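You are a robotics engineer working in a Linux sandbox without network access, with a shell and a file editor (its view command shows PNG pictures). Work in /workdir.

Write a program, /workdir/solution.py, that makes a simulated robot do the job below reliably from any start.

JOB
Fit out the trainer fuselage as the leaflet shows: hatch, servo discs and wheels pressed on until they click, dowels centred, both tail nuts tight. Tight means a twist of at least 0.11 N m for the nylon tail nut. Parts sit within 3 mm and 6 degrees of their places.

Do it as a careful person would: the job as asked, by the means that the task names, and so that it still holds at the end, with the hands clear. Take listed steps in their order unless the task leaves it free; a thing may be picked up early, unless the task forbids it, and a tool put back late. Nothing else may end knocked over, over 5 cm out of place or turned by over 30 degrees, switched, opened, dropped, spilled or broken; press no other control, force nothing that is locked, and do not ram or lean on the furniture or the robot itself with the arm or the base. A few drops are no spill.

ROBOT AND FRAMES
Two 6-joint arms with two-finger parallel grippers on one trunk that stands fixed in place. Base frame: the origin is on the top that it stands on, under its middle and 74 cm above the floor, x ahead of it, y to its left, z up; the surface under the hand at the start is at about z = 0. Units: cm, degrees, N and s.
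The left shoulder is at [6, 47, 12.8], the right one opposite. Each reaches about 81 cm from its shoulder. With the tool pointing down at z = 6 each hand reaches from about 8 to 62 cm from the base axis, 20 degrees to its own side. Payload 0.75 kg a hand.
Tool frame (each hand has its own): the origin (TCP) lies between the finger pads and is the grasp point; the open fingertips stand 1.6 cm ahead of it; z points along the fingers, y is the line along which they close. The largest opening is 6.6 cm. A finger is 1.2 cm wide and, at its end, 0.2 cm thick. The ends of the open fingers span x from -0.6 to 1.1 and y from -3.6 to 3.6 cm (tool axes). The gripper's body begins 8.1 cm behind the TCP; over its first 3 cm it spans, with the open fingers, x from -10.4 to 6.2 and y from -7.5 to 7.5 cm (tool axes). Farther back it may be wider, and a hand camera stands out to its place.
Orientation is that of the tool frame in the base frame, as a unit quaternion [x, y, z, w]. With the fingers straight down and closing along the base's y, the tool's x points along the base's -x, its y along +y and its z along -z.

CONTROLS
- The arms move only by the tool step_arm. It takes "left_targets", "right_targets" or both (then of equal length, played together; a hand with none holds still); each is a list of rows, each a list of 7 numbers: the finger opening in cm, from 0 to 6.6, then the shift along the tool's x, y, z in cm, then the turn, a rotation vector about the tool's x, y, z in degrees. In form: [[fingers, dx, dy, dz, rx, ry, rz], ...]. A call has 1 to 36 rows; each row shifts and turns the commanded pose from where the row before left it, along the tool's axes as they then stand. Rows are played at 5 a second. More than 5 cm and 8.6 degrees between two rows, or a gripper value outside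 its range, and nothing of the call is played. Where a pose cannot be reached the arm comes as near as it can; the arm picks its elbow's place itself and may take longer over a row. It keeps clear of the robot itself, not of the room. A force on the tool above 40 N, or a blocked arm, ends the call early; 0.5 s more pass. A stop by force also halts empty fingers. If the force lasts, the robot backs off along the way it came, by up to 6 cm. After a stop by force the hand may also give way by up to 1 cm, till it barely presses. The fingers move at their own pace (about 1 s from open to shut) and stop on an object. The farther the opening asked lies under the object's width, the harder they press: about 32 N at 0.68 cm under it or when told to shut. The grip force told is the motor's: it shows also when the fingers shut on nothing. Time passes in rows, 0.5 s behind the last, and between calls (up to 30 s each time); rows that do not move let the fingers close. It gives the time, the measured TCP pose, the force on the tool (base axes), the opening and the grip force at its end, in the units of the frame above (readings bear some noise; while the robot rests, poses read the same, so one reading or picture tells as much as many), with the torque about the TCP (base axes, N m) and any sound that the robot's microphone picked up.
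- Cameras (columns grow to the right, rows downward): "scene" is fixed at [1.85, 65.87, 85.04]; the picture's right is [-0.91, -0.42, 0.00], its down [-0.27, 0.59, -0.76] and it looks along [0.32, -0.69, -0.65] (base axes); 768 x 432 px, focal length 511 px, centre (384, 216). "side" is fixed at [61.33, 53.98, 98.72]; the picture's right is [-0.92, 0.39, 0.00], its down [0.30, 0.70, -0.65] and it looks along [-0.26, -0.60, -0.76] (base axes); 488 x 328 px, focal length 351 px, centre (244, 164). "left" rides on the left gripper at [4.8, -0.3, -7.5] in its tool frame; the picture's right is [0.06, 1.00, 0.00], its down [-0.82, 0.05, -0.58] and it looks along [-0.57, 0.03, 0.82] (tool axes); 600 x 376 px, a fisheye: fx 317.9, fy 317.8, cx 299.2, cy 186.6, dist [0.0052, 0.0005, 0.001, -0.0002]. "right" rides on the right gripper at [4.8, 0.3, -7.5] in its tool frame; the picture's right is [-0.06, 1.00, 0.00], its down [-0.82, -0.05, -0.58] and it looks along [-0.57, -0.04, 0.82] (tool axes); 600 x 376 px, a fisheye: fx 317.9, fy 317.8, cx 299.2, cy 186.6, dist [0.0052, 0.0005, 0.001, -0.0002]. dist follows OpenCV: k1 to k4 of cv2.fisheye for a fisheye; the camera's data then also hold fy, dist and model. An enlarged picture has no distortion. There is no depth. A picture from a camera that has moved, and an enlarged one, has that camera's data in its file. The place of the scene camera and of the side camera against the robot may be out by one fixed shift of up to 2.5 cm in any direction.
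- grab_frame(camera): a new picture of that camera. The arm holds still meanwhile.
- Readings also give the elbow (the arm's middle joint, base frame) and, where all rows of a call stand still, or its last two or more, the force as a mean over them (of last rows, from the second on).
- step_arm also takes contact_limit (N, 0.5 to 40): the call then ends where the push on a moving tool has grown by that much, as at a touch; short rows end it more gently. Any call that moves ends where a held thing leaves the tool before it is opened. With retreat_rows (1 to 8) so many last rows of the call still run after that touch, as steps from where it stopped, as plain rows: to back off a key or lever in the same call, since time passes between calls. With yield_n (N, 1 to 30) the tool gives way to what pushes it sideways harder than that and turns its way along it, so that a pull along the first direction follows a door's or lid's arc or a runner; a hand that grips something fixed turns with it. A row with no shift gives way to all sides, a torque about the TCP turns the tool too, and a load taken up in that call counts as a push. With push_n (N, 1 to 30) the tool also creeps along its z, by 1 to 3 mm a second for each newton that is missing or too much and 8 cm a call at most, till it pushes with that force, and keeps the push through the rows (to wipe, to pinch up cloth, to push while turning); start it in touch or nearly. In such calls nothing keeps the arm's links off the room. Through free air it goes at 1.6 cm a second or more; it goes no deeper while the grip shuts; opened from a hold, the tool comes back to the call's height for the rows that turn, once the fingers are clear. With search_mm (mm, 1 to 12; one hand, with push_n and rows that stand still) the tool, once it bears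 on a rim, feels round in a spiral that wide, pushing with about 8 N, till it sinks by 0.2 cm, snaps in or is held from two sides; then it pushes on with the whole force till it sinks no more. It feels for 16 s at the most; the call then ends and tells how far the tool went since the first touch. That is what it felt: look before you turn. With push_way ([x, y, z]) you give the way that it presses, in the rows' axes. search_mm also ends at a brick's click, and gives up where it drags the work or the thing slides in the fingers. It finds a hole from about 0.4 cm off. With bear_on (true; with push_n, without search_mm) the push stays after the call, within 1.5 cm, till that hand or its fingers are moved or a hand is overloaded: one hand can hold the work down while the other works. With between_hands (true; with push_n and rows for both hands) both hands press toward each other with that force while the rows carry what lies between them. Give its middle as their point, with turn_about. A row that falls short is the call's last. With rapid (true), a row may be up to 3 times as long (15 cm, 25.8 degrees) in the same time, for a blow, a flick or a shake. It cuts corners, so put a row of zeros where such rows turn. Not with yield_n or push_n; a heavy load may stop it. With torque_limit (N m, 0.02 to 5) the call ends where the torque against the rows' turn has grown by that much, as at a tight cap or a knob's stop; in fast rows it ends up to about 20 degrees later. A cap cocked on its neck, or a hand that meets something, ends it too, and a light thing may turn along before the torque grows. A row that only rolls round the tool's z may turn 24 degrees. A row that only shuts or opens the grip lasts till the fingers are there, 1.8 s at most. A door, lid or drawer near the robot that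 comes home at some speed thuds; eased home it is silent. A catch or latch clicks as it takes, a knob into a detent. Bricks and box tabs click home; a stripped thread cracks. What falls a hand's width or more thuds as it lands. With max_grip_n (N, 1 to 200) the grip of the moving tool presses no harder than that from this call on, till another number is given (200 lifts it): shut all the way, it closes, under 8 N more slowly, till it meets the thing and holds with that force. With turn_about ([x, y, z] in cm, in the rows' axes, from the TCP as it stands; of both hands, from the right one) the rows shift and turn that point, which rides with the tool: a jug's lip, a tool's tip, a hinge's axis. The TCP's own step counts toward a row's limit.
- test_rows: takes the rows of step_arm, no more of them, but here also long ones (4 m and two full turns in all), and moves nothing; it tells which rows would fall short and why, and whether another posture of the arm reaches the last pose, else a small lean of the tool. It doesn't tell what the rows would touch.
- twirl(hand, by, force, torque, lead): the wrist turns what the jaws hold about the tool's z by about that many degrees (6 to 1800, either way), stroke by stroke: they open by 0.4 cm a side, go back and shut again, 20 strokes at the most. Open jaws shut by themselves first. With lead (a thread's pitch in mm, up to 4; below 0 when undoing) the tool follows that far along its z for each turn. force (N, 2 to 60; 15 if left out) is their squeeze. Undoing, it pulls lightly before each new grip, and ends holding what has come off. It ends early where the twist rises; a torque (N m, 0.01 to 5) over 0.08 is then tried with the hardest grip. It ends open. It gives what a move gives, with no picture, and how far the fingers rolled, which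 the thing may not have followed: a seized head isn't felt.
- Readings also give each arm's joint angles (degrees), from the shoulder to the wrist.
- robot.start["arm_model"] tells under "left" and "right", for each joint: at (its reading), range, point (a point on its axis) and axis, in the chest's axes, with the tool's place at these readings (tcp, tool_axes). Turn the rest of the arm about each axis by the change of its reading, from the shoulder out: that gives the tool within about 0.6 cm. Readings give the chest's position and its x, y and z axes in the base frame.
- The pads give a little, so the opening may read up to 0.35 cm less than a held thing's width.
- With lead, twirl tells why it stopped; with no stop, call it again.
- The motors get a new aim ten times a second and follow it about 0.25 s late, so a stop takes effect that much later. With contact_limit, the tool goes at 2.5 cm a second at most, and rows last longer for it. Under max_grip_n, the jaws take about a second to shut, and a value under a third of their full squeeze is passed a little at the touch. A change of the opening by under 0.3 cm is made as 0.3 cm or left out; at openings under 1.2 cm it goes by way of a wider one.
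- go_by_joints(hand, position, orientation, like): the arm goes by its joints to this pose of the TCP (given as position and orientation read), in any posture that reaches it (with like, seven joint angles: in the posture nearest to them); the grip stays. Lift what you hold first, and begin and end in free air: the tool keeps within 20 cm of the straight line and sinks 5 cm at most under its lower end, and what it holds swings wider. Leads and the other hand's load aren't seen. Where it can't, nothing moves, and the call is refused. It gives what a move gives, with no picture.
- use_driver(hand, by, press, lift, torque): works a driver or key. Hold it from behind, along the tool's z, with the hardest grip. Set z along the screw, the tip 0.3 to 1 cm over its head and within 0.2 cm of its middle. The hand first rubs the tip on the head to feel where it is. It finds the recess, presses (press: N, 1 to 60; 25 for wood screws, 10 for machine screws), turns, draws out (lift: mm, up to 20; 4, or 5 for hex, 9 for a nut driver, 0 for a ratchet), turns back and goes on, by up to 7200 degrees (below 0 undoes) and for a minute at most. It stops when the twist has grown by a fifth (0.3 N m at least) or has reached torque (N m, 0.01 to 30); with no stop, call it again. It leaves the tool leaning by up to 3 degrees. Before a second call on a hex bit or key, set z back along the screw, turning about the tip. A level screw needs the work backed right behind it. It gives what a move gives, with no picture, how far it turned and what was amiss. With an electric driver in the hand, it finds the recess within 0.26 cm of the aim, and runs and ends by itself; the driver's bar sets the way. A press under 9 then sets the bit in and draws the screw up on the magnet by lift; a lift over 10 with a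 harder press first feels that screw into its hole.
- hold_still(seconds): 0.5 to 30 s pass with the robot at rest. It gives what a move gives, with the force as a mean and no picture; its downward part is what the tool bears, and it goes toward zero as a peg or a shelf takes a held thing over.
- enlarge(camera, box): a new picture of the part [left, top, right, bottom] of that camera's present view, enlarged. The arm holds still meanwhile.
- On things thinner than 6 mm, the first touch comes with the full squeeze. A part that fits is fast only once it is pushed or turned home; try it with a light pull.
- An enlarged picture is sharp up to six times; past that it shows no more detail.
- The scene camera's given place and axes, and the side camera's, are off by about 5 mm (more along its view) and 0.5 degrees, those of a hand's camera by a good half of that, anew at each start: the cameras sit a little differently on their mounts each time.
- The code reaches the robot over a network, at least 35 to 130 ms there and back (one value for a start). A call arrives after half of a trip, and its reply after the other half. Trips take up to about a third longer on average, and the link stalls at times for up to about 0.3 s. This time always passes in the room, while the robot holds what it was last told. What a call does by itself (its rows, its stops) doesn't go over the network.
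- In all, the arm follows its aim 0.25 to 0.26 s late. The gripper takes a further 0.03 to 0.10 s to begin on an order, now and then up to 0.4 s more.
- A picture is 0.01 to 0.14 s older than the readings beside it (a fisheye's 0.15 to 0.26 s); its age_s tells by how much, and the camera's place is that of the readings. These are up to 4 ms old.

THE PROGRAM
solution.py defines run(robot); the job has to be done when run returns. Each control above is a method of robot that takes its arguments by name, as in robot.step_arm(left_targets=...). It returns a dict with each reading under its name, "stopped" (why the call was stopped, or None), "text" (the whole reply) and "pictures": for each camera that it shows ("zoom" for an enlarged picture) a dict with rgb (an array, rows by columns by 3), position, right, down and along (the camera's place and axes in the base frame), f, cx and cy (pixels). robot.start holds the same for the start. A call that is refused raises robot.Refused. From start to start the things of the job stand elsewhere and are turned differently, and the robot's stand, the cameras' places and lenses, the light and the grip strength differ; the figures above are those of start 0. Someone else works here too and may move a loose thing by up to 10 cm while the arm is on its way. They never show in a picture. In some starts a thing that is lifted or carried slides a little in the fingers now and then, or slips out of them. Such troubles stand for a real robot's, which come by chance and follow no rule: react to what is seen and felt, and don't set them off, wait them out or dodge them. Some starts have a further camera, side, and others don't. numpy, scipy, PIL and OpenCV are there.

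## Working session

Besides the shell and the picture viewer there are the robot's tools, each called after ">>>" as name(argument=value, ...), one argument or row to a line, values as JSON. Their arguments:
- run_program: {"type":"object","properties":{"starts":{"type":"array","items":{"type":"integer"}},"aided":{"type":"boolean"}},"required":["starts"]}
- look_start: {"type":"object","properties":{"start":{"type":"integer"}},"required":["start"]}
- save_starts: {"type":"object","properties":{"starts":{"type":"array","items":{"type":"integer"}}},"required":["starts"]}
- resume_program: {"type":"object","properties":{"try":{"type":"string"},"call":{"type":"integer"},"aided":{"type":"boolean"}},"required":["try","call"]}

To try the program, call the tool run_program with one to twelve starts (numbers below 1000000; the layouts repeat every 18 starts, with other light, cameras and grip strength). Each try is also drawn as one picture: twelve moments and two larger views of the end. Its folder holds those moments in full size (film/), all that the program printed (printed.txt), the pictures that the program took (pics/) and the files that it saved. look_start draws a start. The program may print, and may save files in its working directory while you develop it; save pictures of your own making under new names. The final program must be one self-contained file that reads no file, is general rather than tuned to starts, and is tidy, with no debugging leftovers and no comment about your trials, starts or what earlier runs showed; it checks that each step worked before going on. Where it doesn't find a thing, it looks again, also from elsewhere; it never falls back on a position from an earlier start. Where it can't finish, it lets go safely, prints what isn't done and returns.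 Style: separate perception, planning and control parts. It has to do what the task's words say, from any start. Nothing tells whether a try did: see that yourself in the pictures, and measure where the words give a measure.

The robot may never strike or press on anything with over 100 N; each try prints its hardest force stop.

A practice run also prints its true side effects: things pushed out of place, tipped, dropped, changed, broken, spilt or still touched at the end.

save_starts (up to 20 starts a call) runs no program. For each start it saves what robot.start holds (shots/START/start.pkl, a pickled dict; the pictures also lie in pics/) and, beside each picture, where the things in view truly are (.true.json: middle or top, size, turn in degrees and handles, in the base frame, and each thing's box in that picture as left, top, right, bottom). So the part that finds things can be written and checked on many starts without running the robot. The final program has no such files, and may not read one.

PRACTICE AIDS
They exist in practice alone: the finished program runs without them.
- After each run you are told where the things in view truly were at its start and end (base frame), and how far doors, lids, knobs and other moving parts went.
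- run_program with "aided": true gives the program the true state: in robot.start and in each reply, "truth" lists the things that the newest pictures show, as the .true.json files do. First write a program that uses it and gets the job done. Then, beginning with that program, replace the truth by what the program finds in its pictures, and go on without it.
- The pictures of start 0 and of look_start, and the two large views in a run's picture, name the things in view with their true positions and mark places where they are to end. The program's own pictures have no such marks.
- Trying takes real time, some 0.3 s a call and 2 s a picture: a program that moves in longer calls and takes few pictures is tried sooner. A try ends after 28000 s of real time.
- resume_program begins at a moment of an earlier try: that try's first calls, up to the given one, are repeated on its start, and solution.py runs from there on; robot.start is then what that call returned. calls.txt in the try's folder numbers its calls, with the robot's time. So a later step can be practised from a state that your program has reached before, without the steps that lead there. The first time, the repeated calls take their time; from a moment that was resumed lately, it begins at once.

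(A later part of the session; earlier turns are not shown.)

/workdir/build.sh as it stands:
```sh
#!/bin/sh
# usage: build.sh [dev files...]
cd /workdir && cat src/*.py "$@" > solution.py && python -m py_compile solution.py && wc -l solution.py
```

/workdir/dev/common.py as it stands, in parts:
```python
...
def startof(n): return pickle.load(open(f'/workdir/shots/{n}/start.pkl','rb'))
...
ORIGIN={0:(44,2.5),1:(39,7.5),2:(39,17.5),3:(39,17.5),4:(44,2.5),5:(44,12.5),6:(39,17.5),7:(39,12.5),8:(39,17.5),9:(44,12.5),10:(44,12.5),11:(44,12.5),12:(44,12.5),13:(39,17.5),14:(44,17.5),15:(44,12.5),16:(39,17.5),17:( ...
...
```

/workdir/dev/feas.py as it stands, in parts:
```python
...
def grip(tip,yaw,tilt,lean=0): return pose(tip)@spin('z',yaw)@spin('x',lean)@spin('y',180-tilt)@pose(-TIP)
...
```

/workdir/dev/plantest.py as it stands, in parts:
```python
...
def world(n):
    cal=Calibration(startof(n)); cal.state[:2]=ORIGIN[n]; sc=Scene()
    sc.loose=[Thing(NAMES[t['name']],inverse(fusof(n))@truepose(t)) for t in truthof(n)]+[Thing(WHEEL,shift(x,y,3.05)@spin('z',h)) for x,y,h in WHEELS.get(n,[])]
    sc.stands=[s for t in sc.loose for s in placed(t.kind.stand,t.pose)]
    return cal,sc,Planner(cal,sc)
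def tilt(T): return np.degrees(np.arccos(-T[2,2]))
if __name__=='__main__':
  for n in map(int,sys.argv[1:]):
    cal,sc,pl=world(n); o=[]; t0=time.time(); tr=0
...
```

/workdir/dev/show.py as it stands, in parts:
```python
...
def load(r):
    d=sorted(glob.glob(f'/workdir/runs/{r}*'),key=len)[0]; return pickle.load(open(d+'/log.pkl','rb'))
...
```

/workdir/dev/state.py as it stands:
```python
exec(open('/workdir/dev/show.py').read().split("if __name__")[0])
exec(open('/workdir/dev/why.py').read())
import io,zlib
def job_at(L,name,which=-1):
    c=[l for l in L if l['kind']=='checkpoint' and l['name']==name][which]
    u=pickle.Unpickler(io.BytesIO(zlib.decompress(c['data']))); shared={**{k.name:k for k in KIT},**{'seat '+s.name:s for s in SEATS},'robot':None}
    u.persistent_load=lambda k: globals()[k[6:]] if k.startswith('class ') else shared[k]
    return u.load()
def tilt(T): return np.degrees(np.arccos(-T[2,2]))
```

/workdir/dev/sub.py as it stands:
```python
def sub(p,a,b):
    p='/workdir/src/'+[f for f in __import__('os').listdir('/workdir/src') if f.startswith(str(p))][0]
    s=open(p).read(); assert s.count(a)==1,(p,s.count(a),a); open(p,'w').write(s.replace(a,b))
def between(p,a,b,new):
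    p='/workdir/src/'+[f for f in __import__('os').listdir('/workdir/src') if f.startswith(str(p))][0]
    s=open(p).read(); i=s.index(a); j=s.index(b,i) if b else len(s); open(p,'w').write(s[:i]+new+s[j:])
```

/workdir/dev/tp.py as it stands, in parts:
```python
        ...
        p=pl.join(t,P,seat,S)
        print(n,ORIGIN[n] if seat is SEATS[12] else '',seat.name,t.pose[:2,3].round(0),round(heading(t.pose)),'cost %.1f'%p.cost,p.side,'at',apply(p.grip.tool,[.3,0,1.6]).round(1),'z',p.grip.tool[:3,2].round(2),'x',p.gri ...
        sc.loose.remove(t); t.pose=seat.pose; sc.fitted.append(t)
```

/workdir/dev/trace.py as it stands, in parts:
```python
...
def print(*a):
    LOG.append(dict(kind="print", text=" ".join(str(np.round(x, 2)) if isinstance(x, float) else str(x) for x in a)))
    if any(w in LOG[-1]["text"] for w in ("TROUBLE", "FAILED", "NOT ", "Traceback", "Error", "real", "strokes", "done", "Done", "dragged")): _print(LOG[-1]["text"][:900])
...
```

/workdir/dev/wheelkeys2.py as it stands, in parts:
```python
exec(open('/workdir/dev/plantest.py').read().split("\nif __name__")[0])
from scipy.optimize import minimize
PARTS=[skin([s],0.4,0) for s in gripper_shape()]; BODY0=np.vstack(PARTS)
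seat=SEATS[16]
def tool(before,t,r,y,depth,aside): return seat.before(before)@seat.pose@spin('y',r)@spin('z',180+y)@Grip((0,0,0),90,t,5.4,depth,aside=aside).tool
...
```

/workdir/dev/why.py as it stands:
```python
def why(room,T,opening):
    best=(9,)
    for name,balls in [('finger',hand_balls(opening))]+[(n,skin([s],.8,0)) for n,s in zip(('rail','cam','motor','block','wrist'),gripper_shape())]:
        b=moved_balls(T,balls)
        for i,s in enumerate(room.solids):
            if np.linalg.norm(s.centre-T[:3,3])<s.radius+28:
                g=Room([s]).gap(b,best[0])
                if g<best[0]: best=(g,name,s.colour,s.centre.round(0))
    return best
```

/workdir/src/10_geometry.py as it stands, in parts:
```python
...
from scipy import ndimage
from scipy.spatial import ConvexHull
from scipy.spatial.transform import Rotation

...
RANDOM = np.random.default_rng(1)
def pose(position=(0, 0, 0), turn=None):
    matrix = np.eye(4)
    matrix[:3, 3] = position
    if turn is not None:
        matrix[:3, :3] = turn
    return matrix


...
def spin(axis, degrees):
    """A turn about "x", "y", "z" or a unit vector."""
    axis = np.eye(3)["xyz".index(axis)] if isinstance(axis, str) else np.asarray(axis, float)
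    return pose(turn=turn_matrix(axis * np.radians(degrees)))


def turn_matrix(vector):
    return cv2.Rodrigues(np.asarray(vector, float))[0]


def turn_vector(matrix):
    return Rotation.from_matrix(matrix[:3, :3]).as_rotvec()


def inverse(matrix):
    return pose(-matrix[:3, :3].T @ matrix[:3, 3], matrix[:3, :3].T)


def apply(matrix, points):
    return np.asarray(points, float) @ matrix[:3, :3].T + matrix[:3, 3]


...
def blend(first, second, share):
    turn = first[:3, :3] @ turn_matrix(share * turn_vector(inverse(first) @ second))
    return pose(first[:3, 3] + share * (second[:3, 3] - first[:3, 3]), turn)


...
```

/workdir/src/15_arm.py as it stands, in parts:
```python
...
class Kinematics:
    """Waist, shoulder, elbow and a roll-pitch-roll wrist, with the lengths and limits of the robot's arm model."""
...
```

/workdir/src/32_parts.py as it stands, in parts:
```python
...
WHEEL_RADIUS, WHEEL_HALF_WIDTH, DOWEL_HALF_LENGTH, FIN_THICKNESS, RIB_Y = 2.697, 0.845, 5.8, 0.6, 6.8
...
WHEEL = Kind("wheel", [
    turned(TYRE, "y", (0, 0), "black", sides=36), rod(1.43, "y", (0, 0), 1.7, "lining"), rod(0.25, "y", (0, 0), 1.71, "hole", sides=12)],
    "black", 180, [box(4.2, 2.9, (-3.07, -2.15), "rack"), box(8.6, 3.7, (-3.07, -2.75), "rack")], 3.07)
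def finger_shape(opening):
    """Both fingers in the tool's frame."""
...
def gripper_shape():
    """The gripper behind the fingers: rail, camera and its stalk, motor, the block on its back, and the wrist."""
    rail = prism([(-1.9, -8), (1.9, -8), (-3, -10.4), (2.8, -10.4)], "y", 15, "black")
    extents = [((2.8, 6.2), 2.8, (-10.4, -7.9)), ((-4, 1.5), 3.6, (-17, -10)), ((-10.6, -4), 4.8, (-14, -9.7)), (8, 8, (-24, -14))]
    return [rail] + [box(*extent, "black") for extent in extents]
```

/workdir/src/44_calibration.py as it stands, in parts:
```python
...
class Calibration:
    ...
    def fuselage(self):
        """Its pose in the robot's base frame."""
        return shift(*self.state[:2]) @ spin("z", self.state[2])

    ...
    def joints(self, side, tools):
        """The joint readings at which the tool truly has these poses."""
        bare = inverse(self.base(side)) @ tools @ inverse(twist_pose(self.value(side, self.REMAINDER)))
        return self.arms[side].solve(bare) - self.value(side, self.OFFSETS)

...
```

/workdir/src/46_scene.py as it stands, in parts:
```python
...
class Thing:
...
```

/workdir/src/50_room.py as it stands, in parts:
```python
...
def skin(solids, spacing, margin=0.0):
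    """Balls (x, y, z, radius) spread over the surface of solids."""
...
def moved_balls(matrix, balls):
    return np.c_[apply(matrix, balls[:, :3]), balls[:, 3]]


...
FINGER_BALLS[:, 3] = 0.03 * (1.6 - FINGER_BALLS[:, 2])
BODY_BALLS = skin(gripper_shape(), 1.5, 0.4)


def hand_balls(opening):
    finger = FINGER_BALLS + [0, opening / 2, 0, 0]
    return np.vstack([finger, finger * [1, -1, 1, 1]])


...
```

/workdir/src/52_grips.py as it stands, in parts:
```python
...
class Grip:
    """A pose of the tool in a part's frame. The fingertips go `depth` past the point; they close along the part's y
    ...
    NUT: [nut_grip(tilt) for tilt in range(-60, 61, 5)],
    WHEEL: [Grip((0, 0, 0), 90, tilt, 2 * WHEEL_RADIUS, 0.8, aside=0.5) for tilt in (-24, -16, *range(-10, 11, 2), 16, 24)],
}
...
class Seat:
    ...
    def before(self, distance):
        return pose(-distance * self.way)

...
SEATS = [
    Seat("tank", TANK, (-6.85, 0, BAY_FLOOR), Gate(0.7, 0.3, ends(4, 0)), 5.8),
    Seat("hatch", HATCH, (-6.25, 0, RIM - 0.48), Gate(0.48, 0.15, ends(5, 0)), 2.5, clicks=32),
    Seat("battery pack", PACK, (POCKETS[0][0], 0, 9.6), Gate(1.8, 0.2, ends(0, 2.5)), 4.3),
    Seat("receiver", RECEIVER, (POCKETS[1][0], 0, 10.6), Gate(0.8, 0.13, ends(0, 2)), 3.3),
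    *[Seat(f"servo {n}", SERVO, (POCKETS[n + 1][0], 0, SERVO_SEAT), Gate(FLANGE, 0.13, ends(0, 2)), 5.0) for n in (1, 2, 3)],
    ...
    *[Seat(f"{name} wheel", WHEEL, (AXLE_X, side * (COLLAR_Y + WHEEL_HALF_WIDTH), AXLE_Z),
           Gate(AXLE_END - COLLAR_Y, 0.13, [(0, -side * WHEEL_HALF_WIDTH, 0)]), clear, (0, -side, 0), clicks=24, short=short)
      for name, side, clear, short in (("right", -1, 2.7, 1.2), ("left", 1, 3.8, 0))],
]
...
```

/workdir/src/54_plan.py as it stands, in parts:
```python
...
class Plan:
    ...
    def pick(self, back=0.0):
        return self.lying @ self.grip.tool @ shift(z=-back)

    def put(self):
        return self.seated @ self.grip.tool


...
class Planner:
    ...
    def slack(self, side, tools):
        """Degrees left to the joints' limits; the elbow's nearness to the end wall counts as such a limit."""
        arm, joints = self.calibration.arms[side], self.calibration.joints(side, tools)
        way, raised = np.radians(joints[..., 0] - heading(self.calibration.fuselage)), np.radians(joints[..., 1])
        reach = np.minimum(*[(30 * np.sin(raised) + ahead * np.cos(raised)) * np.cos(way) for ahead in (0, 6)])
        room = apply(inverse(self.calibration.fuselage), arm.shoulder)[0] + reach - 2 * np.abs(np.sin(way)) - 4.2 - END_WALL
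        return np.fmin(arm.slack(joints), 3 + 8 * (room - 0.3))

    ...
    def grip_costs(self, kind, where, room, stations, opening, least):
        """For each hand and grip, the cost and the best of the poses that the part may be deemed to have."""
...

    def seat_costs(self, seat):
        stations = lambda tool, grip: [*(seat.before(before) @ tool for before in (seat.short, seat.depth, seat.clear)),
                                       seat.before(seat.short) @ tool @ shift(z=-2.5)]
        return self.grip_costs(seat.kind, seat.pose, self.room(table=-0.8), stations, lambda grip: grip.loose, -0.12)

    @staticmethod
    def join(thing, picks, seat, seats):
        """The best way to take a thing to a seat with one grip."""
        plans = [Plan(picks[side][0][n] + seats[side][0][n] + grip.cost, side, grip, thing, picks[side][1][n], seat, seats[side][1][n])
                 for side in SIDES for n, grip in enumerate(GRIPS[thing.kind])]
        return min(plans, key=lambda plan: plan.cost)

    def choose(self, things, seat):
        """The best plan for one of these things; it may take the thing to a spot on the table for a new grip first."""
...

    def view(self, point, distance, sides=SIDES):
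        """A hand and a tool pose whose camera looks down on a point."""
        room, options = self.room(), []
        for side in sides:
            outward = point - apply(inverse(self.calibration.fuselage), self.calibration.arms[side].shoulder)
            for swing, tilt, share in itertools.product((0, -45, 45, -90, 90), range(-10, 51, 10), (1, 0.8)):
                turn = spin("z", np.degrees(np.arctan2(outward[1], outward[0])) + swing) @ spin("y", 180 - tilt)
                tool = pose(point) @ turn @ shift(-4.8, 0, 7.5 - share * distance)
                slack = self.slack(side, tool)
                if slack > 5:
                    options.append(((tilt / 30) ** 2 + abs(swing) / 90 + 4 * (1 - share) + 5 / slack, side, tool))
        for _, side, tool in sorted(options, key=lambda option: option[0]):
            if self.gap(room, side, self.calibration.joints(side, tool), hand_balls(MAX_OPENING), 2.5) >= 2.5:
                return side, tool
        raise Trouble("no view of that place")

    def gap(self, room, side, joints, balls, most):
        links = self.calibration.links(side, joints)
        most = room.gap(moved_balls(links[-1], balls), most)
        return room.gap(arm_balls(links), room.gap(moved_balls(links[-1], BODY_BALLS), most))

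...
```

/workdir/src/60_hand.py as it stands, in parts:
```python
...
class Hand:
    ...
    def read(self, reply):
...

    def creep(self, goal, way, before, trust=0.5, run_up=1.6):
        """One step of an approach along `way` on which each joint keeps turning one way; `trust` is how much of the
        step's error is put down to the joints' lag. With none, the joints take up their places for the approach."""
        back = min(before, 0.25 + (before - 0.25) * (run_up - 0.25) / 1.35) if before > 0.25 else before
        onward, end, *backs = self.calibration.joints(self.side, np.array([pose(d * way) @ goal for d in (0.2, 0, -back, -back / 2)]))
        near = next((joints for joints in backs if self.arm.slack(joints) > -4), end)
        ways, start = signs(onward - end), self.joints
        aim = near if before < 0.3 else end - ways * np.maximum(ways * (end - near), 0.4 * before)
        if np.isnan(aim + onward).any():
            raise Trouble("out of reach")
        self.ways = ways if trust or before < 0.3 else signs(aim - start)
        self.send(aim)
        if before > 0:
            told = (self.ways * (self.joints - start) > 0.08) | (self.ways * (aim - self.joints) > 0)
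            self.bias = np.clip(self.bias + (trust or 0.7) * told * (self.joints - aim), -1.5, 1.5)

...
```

```bash
cd /workdir && cp -r src /tmp/src_before_mounting && cat > /tmp/e1.py <<'EOF'
exec(open('/workdir/dev/sub.py').read())
sub(50,"BODY_BALLS = skin(gripper_shape(), 1.5, 0.4)\n","BODY_BALLS, FINE_BODY_BALLS = skin(gripper_shape(), 1.5, 0.4), skin(gripper_shape(), 0.45)\n")
sub(52,"""    WHEEL: [Grip((0, 0, 0), 90, tilt, 2 * WHEEL_RADIUS, 0.8, aside=0.5) for tilt in (-24, -16, *range(-10, 11, 2), 16, 24)],""",
"""    WHEEL: [Grip((0, 0, 0), 90, tilt, 2 * WHEEL_RADIUS, 0.6, aside=0.47) for tilt in (-16, -8, *range(0, 13, 2), 16)],""")
sub(52,"""[(0, -side * WHEEL_HALF_WIDTH, 0)]), clear, (0, -side, 0), clicks=24, short=short)
      for name, side, clear, short in (("right", -1, 2.7, 1.2), ("left", 1, 3.8, 0))],""",
"""[(0, -side * WHEEL_HALF_WIDTH, 0)]), 2.5, (0, -side, 0), clicks=32)
      for name, side in (("right", -1), ("left", 1))],""")
sub(54,"""    def seat_costs(self, seat):
""","""    def seat_costs(self, seat):
        if seat.kind is WHEEL:
            entry = lambda tool, grip: [seat.before(seat.depth) @ tool]
            return self.grip_costs(WHEEL, seat.pose, self.room(), entry, lambda grip: grip.width, -0.6)
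""")
sub(54,"""    def view(self, point""","""    def margin(self, room, side, tool, opening, least=-np.inf):
        \"\"\"How far the hand is from things, or by a like measure from the arm's limits, as far as that is over `least`.\"\"\"
        margin = min(0.55, (self.slack(side, tool) + 4) / 40)
        for balls in (hand_balls(opening), FINE_BODY_BALLS):
            margin = room.gap(moved_balls(tool, balls), margin) if margin > least else margin
        return margin

    def poise(self, room, side, tool, point, opening, like):
        \"\"\"Turns a tool about one of its points, no more than is needed to give it room; the search begins at `like`.\"\"\"
        turn, merit, best = turn_vector(inverse(tool) @ like), -np.inf, tool
        for size in np.r_[0, np.geomspace(0.08, 0.005, 300)]:
            trial = turn + size * RANDOM.normal(size=3)
            leaning = tool @ pose(point) @ pose(turn=turn_matrix(trial)) @ pose(-point)
            cost = np.sum((np.degrees(trial) / (60, 50, 24)) ** 2)
            margin = self.margin(room, side, leaning, opening, merit + cost)
            if margin - cost > merit:
                turn, merit, best = trial, margin - cost, leaning
        return best

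    def view(self, point""")
between(60,"    def creep(self, goal","        near = next(","""    def creep(self, goal, way, before, trust=0.5):
        self.creep_along(lambda back: pose(-back * way) @ goal, before, trust)

    def creep_along(self, course, before, trust=0.5, run_up=1.6):
        \"\"\"One step of an approach on which each joint keeps turning one way; `course` gives the poses by their distance
        from the goal. `trust` is how much of the step's error is put down to the joints' lag; with none, the joints
        take up their places for the approach.\"\"\"
        back = min(before, 0.25 + (before - 0.25) * (run_up - 0.25) / 1.35) if before > 0.25 else before
        onward, end, *backs = self.calibration.joints(self.side, np.array([course(d) for d in (-0.2, 0, back, back / 2)]))
""")
sub(60,"ways * (end - near), 0.4 * before)","ways * (end - near), 0.4 * back)")
EOF
python3 /tmp/e1.py && ./build.sh && cat > dev/wheelplan.py <<'EOF'
exec(open('/workdir/dev/plantest.py').read().split("\nif __name__")[0])
print(len(FINE_BODY_BALLS))
def angles(T,seat,plan):
    W=inverse(seat.pose)@T
    return np.round(np.degrees(turn_vector(inverse(plan.put())@T)),1)
for n in map(int,sys.argv[1:]):
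    cal,sc,pl=world(n); sc.loose=[t for t in sc.loose if t.kind is WHEEL]; sc.fitted=[Thing(s.kind,s.pose) for s in SEATS[:16]]
    for seat in SEATS[16:]:
        t0=time.time(); p=pl.choose(sc.loose,seat)
        if p is None: print(n,seat.name,'NONE'); continue
        gt=(-16, -8, *range(0, 13, 2), 16)
        print(n,ORIGIN[n],seat.name,p.side,'cost %.1f'%p.cost,'grip tilt %.0f'%np.degrees(np.arcsin((inverse(p.grip.tool))[2,1])),'tool z',p.put()[:3,2].round(2),'x',p.put()[:3,0].round(2),'pick tilt %.0f'%tilt(p.pick()),'%.1fs'%(time.time()-t0))
        room=pl.room(p.thing); mouth=apply(inverse(p.put())@seat.pose,seat.gate.points[0]); like=p.put(); keys={}
        for d in (2.2,1.15,.85,0):
            t0=time.time(); like=keys[d]=pl.poise(room,p.side,seat.before(d)@p.put(),mouth,5.5,like)
            print('   d',d,angles(like,seat,p),'margin %.2f'%pl.margin(room,p.side,like,5.5),'%.1fs'%(time.time()-t0))
        for end in (1.15,.85,0):
            def tool(d):
                R=blend(keys[end],keys[2.2],(d-end)/(2.2-end))[:3,:3]
                return pose(apply(seat.before(d)@p.put(),mouth)-R@mouth,R)
            ds=(end-.3,end,end+.5,end+1.1,2.2,2.5,2.7,3.2,3.8)
            print('   end',end,' '.join('%.2f:%.2f/%.2f'%(d,pl.margin(room,p.side,tool(d),5.2),pl.margin(room,p.side,tool(d),5.9)) for d in ds))
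EOF
python3 dev/wheelplan.py 0 4 1 7 14 2 5
```

```text
2151 solution.py
5193
0 (44, 2.5) right wheel right cost 8.2 grip tilt 10 tool z [ 0.2  -0.17 -0.96] x [ 0.04  0.98 -0.17] pick tilt 26 0.9s
   d 2.2 [ 3.6 -1.2 -4.7] margin 0.06 0.2s
   d 1.15 [-2.3  5.3  2.5] margin 0.20 0.3s
   d 0.85 [-2.5  6.8  1.9] margin 0.14 0.3s
   d 0 [-3.2 10.7  0.6] margin -0.03 0.4s
   end 1.15 0.85:-0.44/-0.44 1.15:0.20/0.20 1.65:-0.06/-0.07 2.25:0.05/-0.09 2.20:0.06/-0.13 2.50:-0.00/-0.00 2.70:-0.13/-0.13 3.20:-0.19/-0.19 3.80:-0.20/-0.20
   end 0.85 0.55:-0.09/-0.09 0.85:0.14/0.14 1.35:0.11/0.10 1.95:0.06/-0.28 2.20:0.06/-0.13 2.50:0.03/0.03 2.70:-0.08/-0.08 3.20:-0.21/-0.21 3.80:-0.18/-0.18
   end 0 -0.30:-0.14/-0.14 0.00:-0.03/-0.03 0.50:-0.01/-0.01 1.10:0.01/0.01 2.20:0.06/-0.13 2.50:0.08/-0.02 2.70:0.01/0.01 3.20:-0.06/-0.06 3.80:-0.03/-0.03
0 (44, 2.5) left wheel left cost 0.0 grip tilt 0 tool z [-0.31  0.   -0.95] x [-0. -1. -0.] pick tilt 0 1.1s
   d 2.2 [0. 0. 0.] margin 0.55 0.1s
   d 1.15 [0. 0. 0.] margin 0.55 0.1s
   d 0.85 [0. 0. 0.] margin 0.55 0.1s
   d 0 [-0.1  4.1 -0.1] margin 0.55 0.2s
   end 1.15 0.85:0.55/0.55 1.15:0.55/0.55 1.65:0.55/0.55 2.25:0.55/0.55 2.20:0.55/0.55 2.50:0.55/0.55 2.70:0.55/0.55 3.20:0.55/0.55 3.80:0.55/0.55
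   end 0.85 0.55:0.46/0.46 0.85:0.55/0.55 1.35:0.55/0.55 1.95:0.55/0.55 2.20:0.55/0.55 2.50:0.55/0.55 2.70:0.55/0.55 3.20:0.55/0.55 3.80:0.55/0.55
   end 0 -0.30:0.35/0.35 0.00:0.55/0.55 0.50:0.55/0.55 1.10:0.55/0.55 2.20:0.55/0.55 2.50:0.55/0.55 2.70:0.55/0.55 3.20:0.55/0.55 3.80:0.55/0.55
4 (44, 2.5) right wheel right cost 9.0 grip tilt 10 tool z [ 0.2  -0.17 -0.96] x [ 0.04  0.98 -0.17] pick tilt 31 1.0s
   d 2.2 [-1.9 -0.1  2.9] margin 0.14 0.2s
   d 1.15 [-2.1  5.2  1.7] margin 0.19 0.3s
   d 0.85 [-2.4  6.7  1.8] margin 0.14 0.4s
   d 0 [-6.9 10.3 -0.3] margin -0.08 0.5s
   end 1.15 0.85:0.13/0.13 1.15:0.19/0.19 1.65:0.23/0.23 2.25:0.09/0.14 2.20:0.10/0.15 2.50:0.03/0.07 2.70:-0.01/0.01 3.20:-0.12/-0.12 3.80:-0.25/-0.25
   end 0.85 0.55:0.08/0.08 0.85:0.14/0.14 1.35:0.21/0.21 1.95:0.16/0.21 2.20:0.10/0.15 2.50:0.03/0.09 2.70:-0.02/0.05 3.20:-0.13/-0.04 3.80:-0.24/-0.15
   end 0 -0.30:-0.24/-0.24 0.00:-0.08/-0.08 0.50:-0.22/-0.22 1.10:-0.15/-0.15 2.20:0.10/0.15 2.50:-0.02/0.06 2.70:-0.10/-0.02 3.20:-0.22/-0.22 3.80:-0.42/-0.43
4 (44, 2.5) left wheel left cost 0.0 grip tilt 0 tool z [-0.31  0.   -0.95] x [-0. -1. -0.] pick tilt 0 1.2s
   d 2.2 [0. 0. 0.] margin 0.55 0.1s
   d 1.15 [0. 0. 0.] margin 0.55 0.1s
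   d 0.85 [0. 0. 0.] margin 0.55 0.1s
   d 0 [-0.6  4.1 -0.1] margin 0.55 0.3s
   end 1.15 0.85:0.55/0.55 1.15:0.55/0.55 1.65:0.55/0.55 2.25:0.55/0.55 2.20:0.55/0.55 2.50:0.55/0.55 2.70:0.55/0.55 3.20:0.55/0.55 3.80:0.55/0.55
   end 0.85 0.55:0.46/0.46 0.85:0.55/0.55 1.35:0.55/0.55 1.95:0.55/0.55 2.20:0.55/0.55 2.50:0.55/0.55 2.70:0.55/0.55 3.20:0.55/0.55 3.80:0.55/0.55
   end 0 -0.30:0.35/0.35 0.00:0.55/0.55 0.50:0.55/0.55 1.10:0.55/0.55 2.20:0.55/0.55 2.50:0.55/0.55 2.70:0.55/0.55 3.20:0.55/0.55 3.80:0.55/0.55
1 (39, 7.5) right wheel left cost 0.9 grip tilt 6 tool z [-0.63 -0.1  -0.77] x [-0.07  0.99 -0.08] pick tilt 6 1.2s
   d 2.2 [0. 0. 0.] margin 0.55 0.1s
   d 1.15 [0.3 3.5 0.1] margin 0.55 0.2s
   d 0.85 [-0.1  5.   0.2] margin 0.55 0.2s
   d 0 [ 5.6 10.1  0.1] margin 0.54 0.3s
   end 1.15 0.85:0.45/0.45 1.15:0.55/0.55 1.65:0.55/0.55 2.25:0.55/0.55 2.20:0.55/0.55 2.50:0.55/0.55 2.70:0.55/0.55 3.20:0.55/0.55 3.80:0.55/0.55
   end 0.85 0.55:0.46/0.46 0.85:0.55/0.55 1.35:0.55/0.55 1.95:0.55/0.55 2.20:0.55/0.55 2.50:0.55/0.55 2.70:0.55/0.55 3.20:0.55/0.55 3.80:0.55/0.55
   end 0 -0.30:0.37/0.37 0.00:0.54/0.54 0.50:0.55/0.55 1.10:0.55/0.55 2.20:0.55/0.55 2.50:0.55/0.55 2.70:0.55/0.55 3.20:0.55/0.55 3.80:0.55/0.55
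1 (39, 7.5) left wheel left cost 0.0 grip tilt 0 tool z [ 0.  0. -1.] x [-0. -1. -0.] pick tilt 0 1.1s
   d 2.2 [0. 0. 0.] margin 0.55 0.1s
   d 1.15 [0. 0. 0.] margin 0.55 0.1s
   d 0.85 [0. 0. 0.] margin 0.55 0.1s
   d 0 [-0.2  4.  -0. ] margin 0.55 0.2s
   end 1.15 0.85:0.55/0.55 1.15:0.55/0.55 1.65:0.55/0.55 2.25:0.55/0.55 2.20:0.55/0.55 2.50:0.55/0.55 2.70:0.55/0.55 3.20:0.55/0.55 3.80:0.55/0.55
   end 0.85 0.55:0.46/0.46 0.85:0.55/0.55 1.35:0.55/0.55 1.95:0.55/0.55 2.20:0.55/0.55 2.50:0.55/0.55 2.70:0.55/0.55 3.20:0.55/0.55 3.80:0.55/0.55
   end 0 -0.30:0.34/0.34 0.00:0.55/0.55 0.50:0.55/0.55 1.10:0.55/0.55 2.20:0.55/0.55 2.50:0.55/0.55 2.70:0.55/0.55 3.20:0.55/0.55 3.80:0.55/0.55
7 (39, 12.5) right wheel left cost 0.2 grip tilt 4 tool z [-0.59 -0.07 -0.81] x [-0.04  1.   -0.06] pick tilt 5 1.5s
   d 2.2 [0. 0. 0.] margin 0.55 0.1s
   d 1.15 [ 0.6  1.4 -0.1] margin 0.55 0.2s
   d 0.85 [-0.4  3.  -0.1] margin 0.55 0.3s
   d 0 [0.7 8.2 0. ] margin 0.55 0.3s
   end 1.15 0.85:0.33/0.33 1.15:0.55/0.55 1.65:0.55/0.55 2.25:0.55/0.55 2.20:0.55/0.55 2.50:0.55/0.55 2.70:0.55/0.55 3.20:0.55/0.55 3.80:0.55/0.55
   end 0.85 0.55:0.38/0.38 0.85:0.55/0.55 1.35:0.55/0.55 1.95:0.55/0.55 2.20:0.55/0.55 2.50:0.55/0.55 2.70:0.55/0.55 3.20:0.55/0.55 3.80:0.55/0.55
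   end 0 -0.30:0.43/0.43 0.00:0.55/0.55 0.50:0.55/0.55 1.10:0.55/0.55 2.20:0.55/0.55 2.50:0.55/0.55 2.70:0.55/0.55 3.20:0.55/0.55 3.80:0.55/0.55
7 (39, 12.5) left wheel left cost 0.0 grip tilt 0 tool z [ 0.  0. -1.] x [-0. -1. -0.] pick tilt 3 1.4s
   d 2.2 [0. 0. 0.] margin 0.55 0.1s
   d 1.15 [0. 0. 0.] margin 0.55 0.1s
   d 0.85 [0. 0. 0.] margin 0.55 0.1s
   d 0 [-1.5  4.1 -0. ] margin 0.55 0.2s
   end 1.15 0.85:0.55/0.55 1.15:0.55/0.55 1.65:0.55/0.55 2.25:0.55/0.55 2.20:0.55/0.55 2.50:0.55/0.55 2.70:0.55/0.55 3.20:0.55/0.55 3.80:0.55/0.55
   end 0.85 0.55:0.46/0.46 0.85:0.55/0.55 1.35:0.55/0.55 1.95:0.55/0.55 2.20:0.55/0.55 2.50:0.55/0.55 2.70:0.55/0.55 3.20:0.55/0.55 3.80:0.55/0.55
   end 0 -0.30:0.35/0.35 0.00:0.55/0.55 0.50:0.55/0.55 1.10:0.55/0.55 2.20:0.55/0.55 2.50:0.55/0.55 2.70:0.55/0.55 3.20:0.55/0.55 3.80:0.55/0.55
14 (44, 17.5) right wheel left cost 0.5 grip tilt 6 tool z [-0.58 -0.1  -0.8 ] x [-0.06  0.99 -0.08] pick tilt 6 1.1s
   d 2.2 [0. 0. 0.] margin 0.55 0.1s
   d 1.15 [-0.2  3.5  0.2] margin 0.55 0.2s
   d 0.85 [0.1 5.  0.4] margin 0.55 0.3s
   d 0 [ 0.2 10.2  0.1] margin 0.55 0.4s
   end 1.15 0.85:0.45/0.45 1.15:0.55/0.55 1.65:0.55/0.55 2.25:0.55/0.55 2.20:0.55/0.55 2.50:0.55/0.55 2.70:0.55/0.55 3.20:0.55/0.55 3.80:0.55/0.55
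   end 0.85 0.55:0.46/0.46 0.85:0.55/0.55 1.35:0.55/0.55 1.95:0.55/0.55 2.20:0.55/0.55 2.50:0.55/0.55 2.70:0.55/0.55 3.20:0.55/0.55 3.80:0.55/0.55
   end 0 -0.30:0.47/0.47 0.00:0.55/0.55 0.50:0.55/0.55 1.10:0.55/0.55 2.20:0.55/0.55 2.50:0.55/0.55 2.70:0.55/0.55 3.20:0.55/0.55 3.80:0.55/0.55
14 (44, 17.5) left wheel left cost 0.0 grip tilt 0 tool z [ 0.  0. -1.] x [-0. -1. -0.] pick tilt 0 1.5s
   d 2.2 [0. 0. 0.] margin 0.55 0.1s
   d 1.15 [0. 0. 0.] margin 0.55 0.1s
   d 0.85 [0. 0. 0.] margin 0.55 0.1s
   d 0 [-0.1  4.   0. ] margin 0.55 0.2s
   end 1.15 0.85:0.55/0.55 1.15:0.55/0.55 1.65:0.55/0.55 2.25:0.55/0.55 2.20:0.55/0.55 2.50:0.55/0.55 2.70:0.55/0.55 3.20:0.55/0.55 3.80:0.55/0.55
   end 0.85 0.55:0.46/0.46 0.85:0.55/0.55 1.35:0.55/0.55 1.95:0.55/0.55 2.20:0.55/0.55 2.50:0.55/0.55 2.70:0.55/0.55 3.20:0.55/0.55 3.80:0.55/0.55
   end 0 -0.30:0.34/0.34 0.00:0.55/0.55 0.50:0.55/0.55 1.10:0.55/0.55 2.20:0.55/0.55 2.50:0.55/0.55 2.70:0.55/0.55 3.20:0.55/0.55 3.80:0.55/0.55
2 (39, 17.5) right wheel left cost 0.1 grip tilt 4 tool z [-0.36 -0.07 -0.93] x [-0.02  1.   -0.07] pick tilt 7 1.3s
   d 2.2 [0. 0. 0.] margin 0.55 0.1s
   d 1.15 [-0.1  1.3  0. ] margin 0.55 0.2s
   d 0.85 [0.1 2.8 0.3] margin 0.55 0.2s
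   d 0 [ 0.5  8.2 -0. ] margin 0.55 0.3s
   end 1.15 0.85:0.33/0.33 1.15:0.55/0.55 1.65:0.55/0.55 2.25:0.55/0.55 2.20:0.55/0.55 2.50:0.55/0.55 2.70:0.55/0.55 3.20:0.55/0.55 3.80:0.55/0.55
   end 0.85 0.55:0.36/0.36 0.85:0.55/0.55 1.35:0.55/0.55 1.95:0.55/0.55 2.20:0.55/0.55 2.50:0.55/0.55 2.70:0.55/0.55 3.20:0.55/0.55 3.80:0.55/0.55
   end 0 -0.30:0.43/0.43 0.00:0.55/0.55 0.50:0.55/0.55 1.10:0.55/0.55 2.20:0.55/0.55 2.50:0.55/0.55 2.70:0.55/0.55 3.20:0.55/0.55 3.80:0.55/0.55
2 (39, 17.5) left wheel left cost 0.0 grip tilt 0 tool z [ 0.  0. -1.] x [-0. -1. -0.] pick tilt 6 1.6s
   d 2.2 [0. 0. 0.] margin 0.55 0.1s
   d 1.15 [0. 0. 0.] margin 0.55 0.1s
   d 0.85 [0. 0. 0.] margin 0.55 0.1s
   d 0 [-0.3  4.1  0. ] margin 0.55 0.2s
   end 1.15 0.85:0.55/0.55 1.15:0.55/0.55 1.65:0.55/0.55 2.25:0.55/0.55 2.20:0.55/0.55 2.50:0.55/0.55 2.70:0.55/0.55 3.20:0.55/0.55 3.80:0.55/0.55
   end 0.85 0.55:0.46/0.46 0.85:0.55/0.55 1.35:0.55/0.55 1.95:0.55/0.55 2.20:0.55/0.55 2.50:0.55/0.55 2.70:0.55/0.55 3.20:0.55/0.55 3.80:0.55/0.55
   end 0 -0.30:0.35/0.35 0.00:0.55/0.55 0.50:0.55/0.55 1.10:0.55/0.55 2.20:0.55/0.55 2.50:0.55/0.55 2.70:0.55/0.55 3.20:0.55/0.55 3.80:0.55/0.55
5 (44, 12.5) right wheel left cost 1.4 grip tilt 6 tool z [-0.63 -0.1  -0.77] x [-0.07  0.99 -0.08] pick tilt 6 1.2s
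   d 2.2 [ 1.1 -1.4  0.1] margin 0.55 0.2s
   d 1.15 [ 4.5  3.3 -0.3] margin 0.53 0.6s
   d 0.85 [ 5.2  4.8 -0.4] margin 0.52 0.6s
   d 0 [ 5.1  9.6 -0. ] margin 0.46 0.6s
   end 1.15 0.85:0.50/0.50 1.15:0.53/0.53 1.65:0.54/0.54 2.25:0.55/0.55 2.20:0.55/0.55 2.50:0.55/0.55 2.70:0.55/0.55 3.20:0.55/0.55 3.80:0.55/0.55
   end 0.85 0.55:0.42/0.42 0.85:0.52/0.52 1.35:0.53/0.53 1.95:0.55/0.55 2.20:0.55/0.55 2.50:0.55/0.55 2.70:0.55/0.55 3.20:0.55/0.55 3.80:0.55/0.55
   end 0 -0.30:0.40/0.40 0.00:0.46/0.46 0.50:0.48/0.48 1.10:0.51/0.51 2.20:0.55/0.55 2.50:0.55/0.55 2.70:0.55/0.55 3.20:0.55/0.55 3.80:0.54/0.54
5 (44, 12.5) left wheel left cost 0.0 grip tilt 0 tool z [ 0.  0. -1.] x [-0. -1. -0.] pick tilt 0 2.1s
   d 2.2 [0. 0. 0.] margin 0.55 0.2s
   d 1.15 [0. 0. 0.] margin 0.55 0.2s
   d 0.85 [0. 0. 0.] margin 0.55 0.2s
   d 0 [0.3 4.  0. ] margin 0.55 0.4s
   end 1.15 0.85:0.55/0.55 1.15:0.55/0.55 1.65:0.55/0.55 2.25:0.55/0.55 2.20:0.55/0.55 2.50:0.55/0.55 2.70:0.55/0.55 3.20:0.55/0.55 3.80:0.55/0.55
   end 0.85 0.55:0.46/0.46 0.85:0.55/0.55 1.35:0.55/0.55 1.95:0.55/0.55 2.20:0.55/0.55 2.50:0.55/0.55 2.70:0.55/0.55 3.20:0.55/0.55 3.80:0.55/0.55
   end 0 -0.30:0.34/0.34 0.00:0.55/0.55 0.50:0.55/0.55 1.10:0.55/0.55 2.20:0.55/0.55 2.50:0.55/0.55 2.70:0.55/0.55 3.20:0.55/0.55 3.80:0.55/0.55
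```

```bash
cd /workdir && cat > /tmp/e1.py <<'EOF'
exec(open('/workdir/dev/sub.py').read())
sub(10,"from scipy.spatial import ConvexHull\n","from scipy.optimize import minimize\nfrom scipy.spatial import ConvexHull\n")
between(54,"    def margin(self, room","    def view(self, point","""    def margin(self, room, side, tool, opening):
        \"\"\"How far the hand is from things or, by a like measure, from the arm's limits.\"\"\"
        margin = room.gap(moved_balls(tool, hand_balls(opening)), min(0.55, (self.slack(side, tool) + 6) / 40))
        return room.gap(moved_balls(tool, FINE_BODY_BALLS), margin)

    def poise(self, room, side, tool, point, opening, like):
        \"\"\"Turns a tool about one of its points, no more than is needed to give it room; the search begins at `like`.\"\"\"
        leaning = lambda turn: tool @ pose(point) @ pose(turn=turn_matrix(np.radians(turn))) @ pose(-point)
        cost = lambda turn: np.sum((turn / (60, 50, 30)) ** 2) - self.margin(room, side, leaning(turn), opening)
        turn = np.degrees(turn_vector(inverse(tool) @ like))
        for size in (5, -3, 2, -1):
            simplex = turn + size * np.vstack([np.zeros(3), turn_matrix(RANDOM.normal(size=3))])
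            turn = minimize(cost, turn, method="Nelder-Mead", options=dict(initial_simplex=simplex, xatol=0.1, fatol=0.01)).x
        return leaning(turn)

""")
EOF
python3 /tmp/e1.py && ./build.sh && sed -i 's/for seat in SEATS\[16:\]:/for seat in SEATS[16:17]:/; s/ds=(end-.3,end,end+.5,end+1.1,2.2,2.5,2.7,3.2,3.8)/ds=(end-.3,end,end+.5,end+1.1,2.2,2.5,2.7)/' dev/wheelplan.py && python3 dev/wheelplan.py 0 4 0 5
python3 - <<'EOF'
exec(open('/workdir/dev/state.py').read())
import glob
for d in ('026_start4','026_start14','026_start15','026_start10','026_start5'):
    L=pickle.load(open(f'/workdir/runs/{d}/log.pkl','rb'))
    P=[l for l in L if l['kind']=='play']
    arm=Kinematics(startof(0),'left')
    P.sort(key=lambda l:l['aim'][2] if np.isfinite(l['aim'][2]) else -99)
    print(d,arm.bend,[(round(l['aim'][2]-arm.bend,1),round(l['joints'][2]-arm.bend,1),'reach' in l['reply']['text']) for l in P[:6]])
EOF
```

```text
2148 solution.py
5193
0 (44, 2.5) right wheel right cost 8.2 grip tilt 10 tool z [ 0.2  -0.17 -0.96] x [ 0.04  0.98 -0.17] pick tilt 26 1.1s
   d 2.2 [-2.5 -0.8  2. ] margin 0.15 0.8s
   d 1.15 [-2.3  5.6  2.9] margin 0.23 0.7s
   d 0.85 [-2.6  7.1  3. ] margin 0.18 0.6s
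   d 0 [-3.   3.5  1.2] margin -0.19 0.7s
   end 1.15 0.85:0.11/0.11 1.15:0.23/0.23 1.65:0.19/0.19 2.25:0.10/0.13 2.20:0.11/0.15 2.50:0.03/0.09 2.70:-0.02/0.04
   end 0.85 0.55:0.06/0.06 0.85:0.18/0.18 1.35:0.19/0.19 1.95:0.16/0.16 2.20:0.11/0.15 2.50:0.03/0.08 2.70:-0.03/0.04
   end 0 -0.30:-0.24/-0.24 0.00:-0.19/-0.19 0.50:-0.22/-0.22 1.10:-0.23/-0.23 2.20:0.11/0.15 2.50:-0.06/-0.05 2.70:-0.19/-0.19
4 (44, 2.5) right wheel right cost 9.0 grip tilt 10 tool z [ 0.2  -0.17 -0.96] x [ 0.04  0.98 -0.17] pick tilt 31 1.2s
   d 2.2 [-2.5 -0.8  2. ] margin 0.15 0.7s
   d 1.15 [-2.3  5.6  2.9] margin 0.23 0.6s
   d 0.85 [-2.6  7.1  3. ] margin 0.18 0.5s
   d 0 [-2.7  6.1  0.3] margin -0.16 0.7s
   end 1.15 0.85:0.11/0.11 1.15:0.23/0.23 1.65:0.19/0.19 2.25:0.10/0.13 2.20:0.11/0.15 2.50:0.03/0.09 2.70:-0.02/0.04
   end 0.85 0.55:0.06/0.06 0.85:0.18/0.18 1.35:0.18/0.18 1.95:0.15/0.15 2.20:0.11/0.15 2.50:0.03/0.08 2.70:-0.03/0.03
   end 0 -0.30:-0.23/-0.23 0.00:-0.16/-0.16 0.50:-0.20/-0.20 1.10:-0.21/-0.21 2.20:0.11/0.15 2.50:-0.00/0.01 2.70:-0.10/-0.09
0 (44, 2.5) right wheel right cost 8.2 grip tilt 10 tool z [ 0.2  -0.17 -0.96] x [ 0.04  0.98 -0.17] pick tilt 26 1.1s
   d 2.2 [-2.5 -0.8  2. ] margin 0.15 0.6s
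   d 1.15 [-2.3  5.6  2.8] margin 0.23 0.5s
   d 0.85 [-2.6  7.2  3.1] margin 0.19 0.5s
   d 0 [-3.6 11.5  3.5] margin 0.03 0.8s
   end 1.15 0.85:0.11/0.11 1.15:0.23/0.23 1.65:0.19/0.19 2.25:0.10/0.13 2.20:0.11/0.15 2.50:0.03/0.09 2.70:-0.02/0.05
   end 0.85 0.55:0.06/0.06 0.85:0.19/0.19 1.35:0.17/0.17 1.95:0.16/0.16 2.20:0.11/0.15 2.50:0.02/0.08 2.70:-0.03/0.04
   end 0 -0.30:-2.10/-2.10 0.00:0.03/0.03 0.50:0.07/0.07 1.10:0.09/0.09 2.20:0.11/0.15 2.50:0.02/0.08 2.70:-0.05/0.02
5 (44, 12.5) right wheel left cost 1.4 grip tilt 6 tool z [-0.63 -0.1  -0.77] x [-0.07  0.99 -0.08] pick tilt 6 1.0s
   d 2.2 [0. 0. 0.] margin 0.55 0.3s
   d 1.15 [0.4 3.4 0.1] margin 0.55 0.5s
   d 0.85 [ 2.6  5.  -0.2] margin 0.55 0.5s
   d 0 [5.8 9.9 0.1] margin 0.50 0.5s
   end 1.15 0.85:0.44/0.44 1.15:0.55/0.55 1.65:0.55/0.55 2.25:0.55/0.55 2.20:0.55/0.55 2.50:0.55/0.55 2.70:0.55/0.55
   end 0.85 0.55:0.46/0.46 0.85:0.55/0.55 1.35:0.55/0.55 1.95:0.55/0.55 2.20:0.55/0.55 2.50:0.55/0.55 2.70:0.55/0.55
   end 0 -0.30:0.27/0.27 0.00:0.50/0.50 0.50:0.52/0.52 1.10:0.54/0.54 2.20:0.55/0.55 2.50:0.55/0.55 2.70:0.55/0.55
026_start4 11.221283627119405 [(np.float64(20.5), np.float64(21.4), False), (np.float64(21.4), np.float64(22.3), False), (np.float64(26.3), np.float64(27.3), False), (np.float64(32.2), np.float64(33.4), False), (np.float64(33.1), np.float64(34.4), False), (np.float64(34.3), np.float64(34.8), False)]
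026_start14 11.221283627119405 [(np.float64(17.7), np.float64(17.3), False), (np.float64(22.8), np.float64(24.2), False), (np.float64(24.5), np.float64(25.3), False), (np.float64(25.6), np.float64(26.3), False), (np.float64(25.8), np.float64(26.2), False), (np.float64(26.2), np.float64(27.0), False)]
026_start15 11.221283627119405 [(np.float64(8.8), np.float64(9.3), False), (np.float64(13.0), np.float64(11.9), False), (np.float64(14.4), np.float64(14.5), False), (np.float64(21.5), np.float64(22.4), False), (np.float64(22.2), np.float64(22.5), False), (np.float64(22.9), np.float64(24.0), False)]
026_start10 11.221283627119405 [(np.float64(18.3), np.float64(19.3), False), (np.float64(20.4), np.float64(20.7), False), (np.float64(21.3), np.float64(21.9), False), (np.float64(21.6), np.float64(22.0), False), (np.float64(21.7), np.float64(23.0), False), (np.float64(22.6), np.float64(23.6), False)]
026_start5 11.221283627119405 [(np.float64(12.4), np.float64(12.6), False), (np.float64(19.3), np.float64(19.7), False), (np.float64(21.4), np.float64(23.4), False), (np.float64(36.1), np.float64(37.2), False), (np.float64(40.5), np.float64(41.6), False), (np.float64(41.4), np.float64(42.9), False)]
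```

```bash
cd /workdir && cat > dev/wheelkeys4.py <<'EOF'
exec(open('/workdir/dev/plantest.py').read().split("\nif __name__")[0])
seat=SEATS[16]
cal,sc,pl=world(0); sc.loose=[]; sc.stands=[]; sc.fitted=[Thing(s.kind,s.pose) for s in (SEATS[1],SEATS[10])]; room=pl.room()
arm=cal.arms['right']
FF=skin(finger_shape(0)[:2],0.25)
def fine(op):
    f=FF+[0,op/2,0,0]; return np.vstack([f,f*[1,-1,1,1]])
def tool(before,t,r,y,depth,aside,flip=180): return seat.before(before)@seat.pose@spin('y',r)@spin('z',flip+y)@Grip((0,0,0),90,t,5.4,depth,aside=aside).tool
def reach(T):
    B=cal.fuselage@T; return 60.59-np.linalg.norm(B[:3,3]-19.97*B[:3,2]-arm.shoulder)
def parts(T,op): return room.gap(moved_balls(T,FINE_BODY_BALLS),1),room.gap(moved_balls(T,fine(op)),1),room.gap(moved_balls(T,hand_balls(op)),1),reach(T)
if __name__=='__main__':
  L=pickle.load(open('/workdir/runs/026_start4/log.pkl','rb'))
  for i in range(55,82):
    l=L[i]
    if l['kind']=='play': print(i,l['by'][-30:],np.round(parts(l['tool'],5.05)[:3],2),l['tool'][:3,3].round(2),l['reply']['right_force'],(l['joints']-l['aim']).round(1))
    elif l['kind']=='homed': print(i,'homed',l['miss'])
  for depth,aside in ((.6,.6),(.6,.3),(1.2,.6),(0.3,.6)):
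    print(depth,aside)
    for d in (0,.85,1.2,2.2,2.5):
        F=fine(5.2); out=[]
        def f(x):
            T=tool(d,*x,depth,aside); return -min(room.gap(moved_balls(T,FINE_BODY_BALLS),1),room.gap(moved_balls(T,F),1)-.05,reach(T)-.15)+max(abs(x[2])-(2+2.5*d),0)
        for x0 in ((5.3*d,-16+3*d,2*d),(5.3*d,-15,-2),(5.3*d-1,-18,-2)):
            x0=np.array(x0,float)
            for s in (3,-1): r=minimize(f,x0,method='Nelder-Mead',options=dict(initial_simplex=x0+np.vstack([np.zeros(3),s*np.eye(3)]),xatol=.05,fatol=.003)); x0=r.x
            out.append(r)
        b=min(out,key=lambda r:r.fun); print('  d',d,b.x.round(1),np.round(parts(tool(d,*b.x,depth,aside),5.2),2),[round(-r.fun,2) for r in out],flush=True)
EOF
time python3 dev/wheelkeys4.py
```

```text
58 homed [0.76 1.47 0.5 ]
59 homed [0.75 0.94 0.22]
60 homed [0.71 0.51 0.22]
64 homed [0.69 0.11 0.23]
65 homed [0.68 1.49 0.2 ]
66 homed [0.7  0.98 0.21]
67 homed [0.7  0.52 0.23]
71 homed [0.7  0.14 0.23]
72 homed [0.69 1.48 0.21]
73 homed [0.7  0.97 0.22]
74 homed [0.7  0.52 0.22]
78 homed [0.69 0.12 0.21]
80 /recover/put_back/slide/follow [0.17 0.16 0.19] [ -8.98 -12.13   5.04] [-11.9, -3.0, -4.7] [ 1.9 -0.3  0.8  0.2 -0.9 -0.2]
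81 arry_out/move/go/travel/follow [1 1 1] [15.08 24.27  5.81] [-0.3, -5.4, 0.3] [ 0.1 -0.9  1.3 -1.3 -0.9 -0. ]
0.6 0.6
  d 0 [ -0.3 -15.5  -2. ] [0.04 0.75 0.7  0.19] [np.float64(0.04), np.float64(0.04), np.float64(0.04)]
  d 0.85 [  3.5 -14.7  -2.6] [0.25 0.37 0.43 0.4 ] [np.float64(0.25), np.float64(0.24), np.float64(0.25)]
  d 1.2 [  5.3 -13.7  -3.9] [0.24 0.29 0.25 0.4 ] [np.float64(0.24), np.float64(0.24), np.float64(0.24)]
  d 2.2 [11.3 -7.9  7.1] [0.17 0.22 0.24 0.32] [np.float64(0.17), np.float64(0.13), np.float64(0.14)]
  d 2.5 [12.6 -7.3  6.9] [0.22 0.27 0.25 0.37] [np.float64(0.22), np.float64(-0.09), np.float64(-0.18)]
0.6 0.3
  d 0 [ -3.7 -19.    0.4] [0.02 0.54 0.35 0.17] [np.float64(-0.16), np.float64(-0.16), np.float64(0.02)]
  d 0.85 [  2.1 -15.2  -2.7] [0.18 0.52 0.54 0.33] [np.float64(0.18), np.float64(0.18), np.float64(0.18)]
  d 1.2 [  3.7 -14.7  -2.6] [0.25 0.35 0.4  0.41] [np.float64(-0.01), np.float64(0.25), np.float64(0.25)]
  d 2.2 [  9.2 -12.   -7.2] [0.22 0.27 0.04 0.37] [np.float64(0.1), np.float64(0.22), np.float64(0.05)]
  d 2.5 [ 11.  -11.7  -8.2] [0.17 0.22 0.01 0.46] [np.float64(0.16), np.float64(0.17), np.float64(0.17)]
1.2 0.6
  d 0 [ -0.4 -15.7  -2. ] [0.05 0.86 0.69 0.2 ] [np.float64(-0.01), np.float64(0.05), np.float64(0.05)]
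  d 0.85 [  3.3 -15.   -3.1] [0.25 0.5  0.42 0.4 ] [np.float64(0.25), np.float64(0.25), np.float64(0.25)]
  d 1.2 [  5.1 -14.4  -3.4] [0.31 0.36 0.31 0.46] [np.float64(0.3), np.float64(0.3), np.float64(0.31)]
  d 2.2 [ 10.7 -12.   -7.5] [0.21 0.26 0.41 0.5 ] [np.float64(0.16), np.float64(0.21), np.float64(0.21)]
  d 2.5 [12.7 -7.4  6.7] [0.2  0.25 0.37 0.35] [np.float64(0.2), np.float64(0.18), np.float64(0.18)]
0.3 0.6
  d 0 [ -1.8 -18.4   1.6] [0.16 0.3  0.18 0.31] [np.float64(0.16), np.float64(0.16), np.float64(0.16)]
  d 0.85 [  3.5 -14.6  -2.4] [0.24 0.29 0.17 0.39] [np.float64(0.24), np.float64(0.24), np.float64(0.24)]
  d 1.2 [  5.6 -13.3  -4.2] [0.22 0.27 0.09 0.37] [np.float64(0.21), np.float64(0.21), np.float64(0.22)]
  d 2.2 [11.4 -7.8  6.9] [0.18 0.23 0.19 0.33] [np.float64(0.18), np.float64(0.17), np.float64(0.17)]
  d 2.5 [12.8 -7.3  4.6] [0.2  0.25 0.16 0.35] [np.float64(0.2), np.float64(0.15), np.float64(0.15)]
real	0m30.562s
user	0m30.602s
sys	0m0.132s
```

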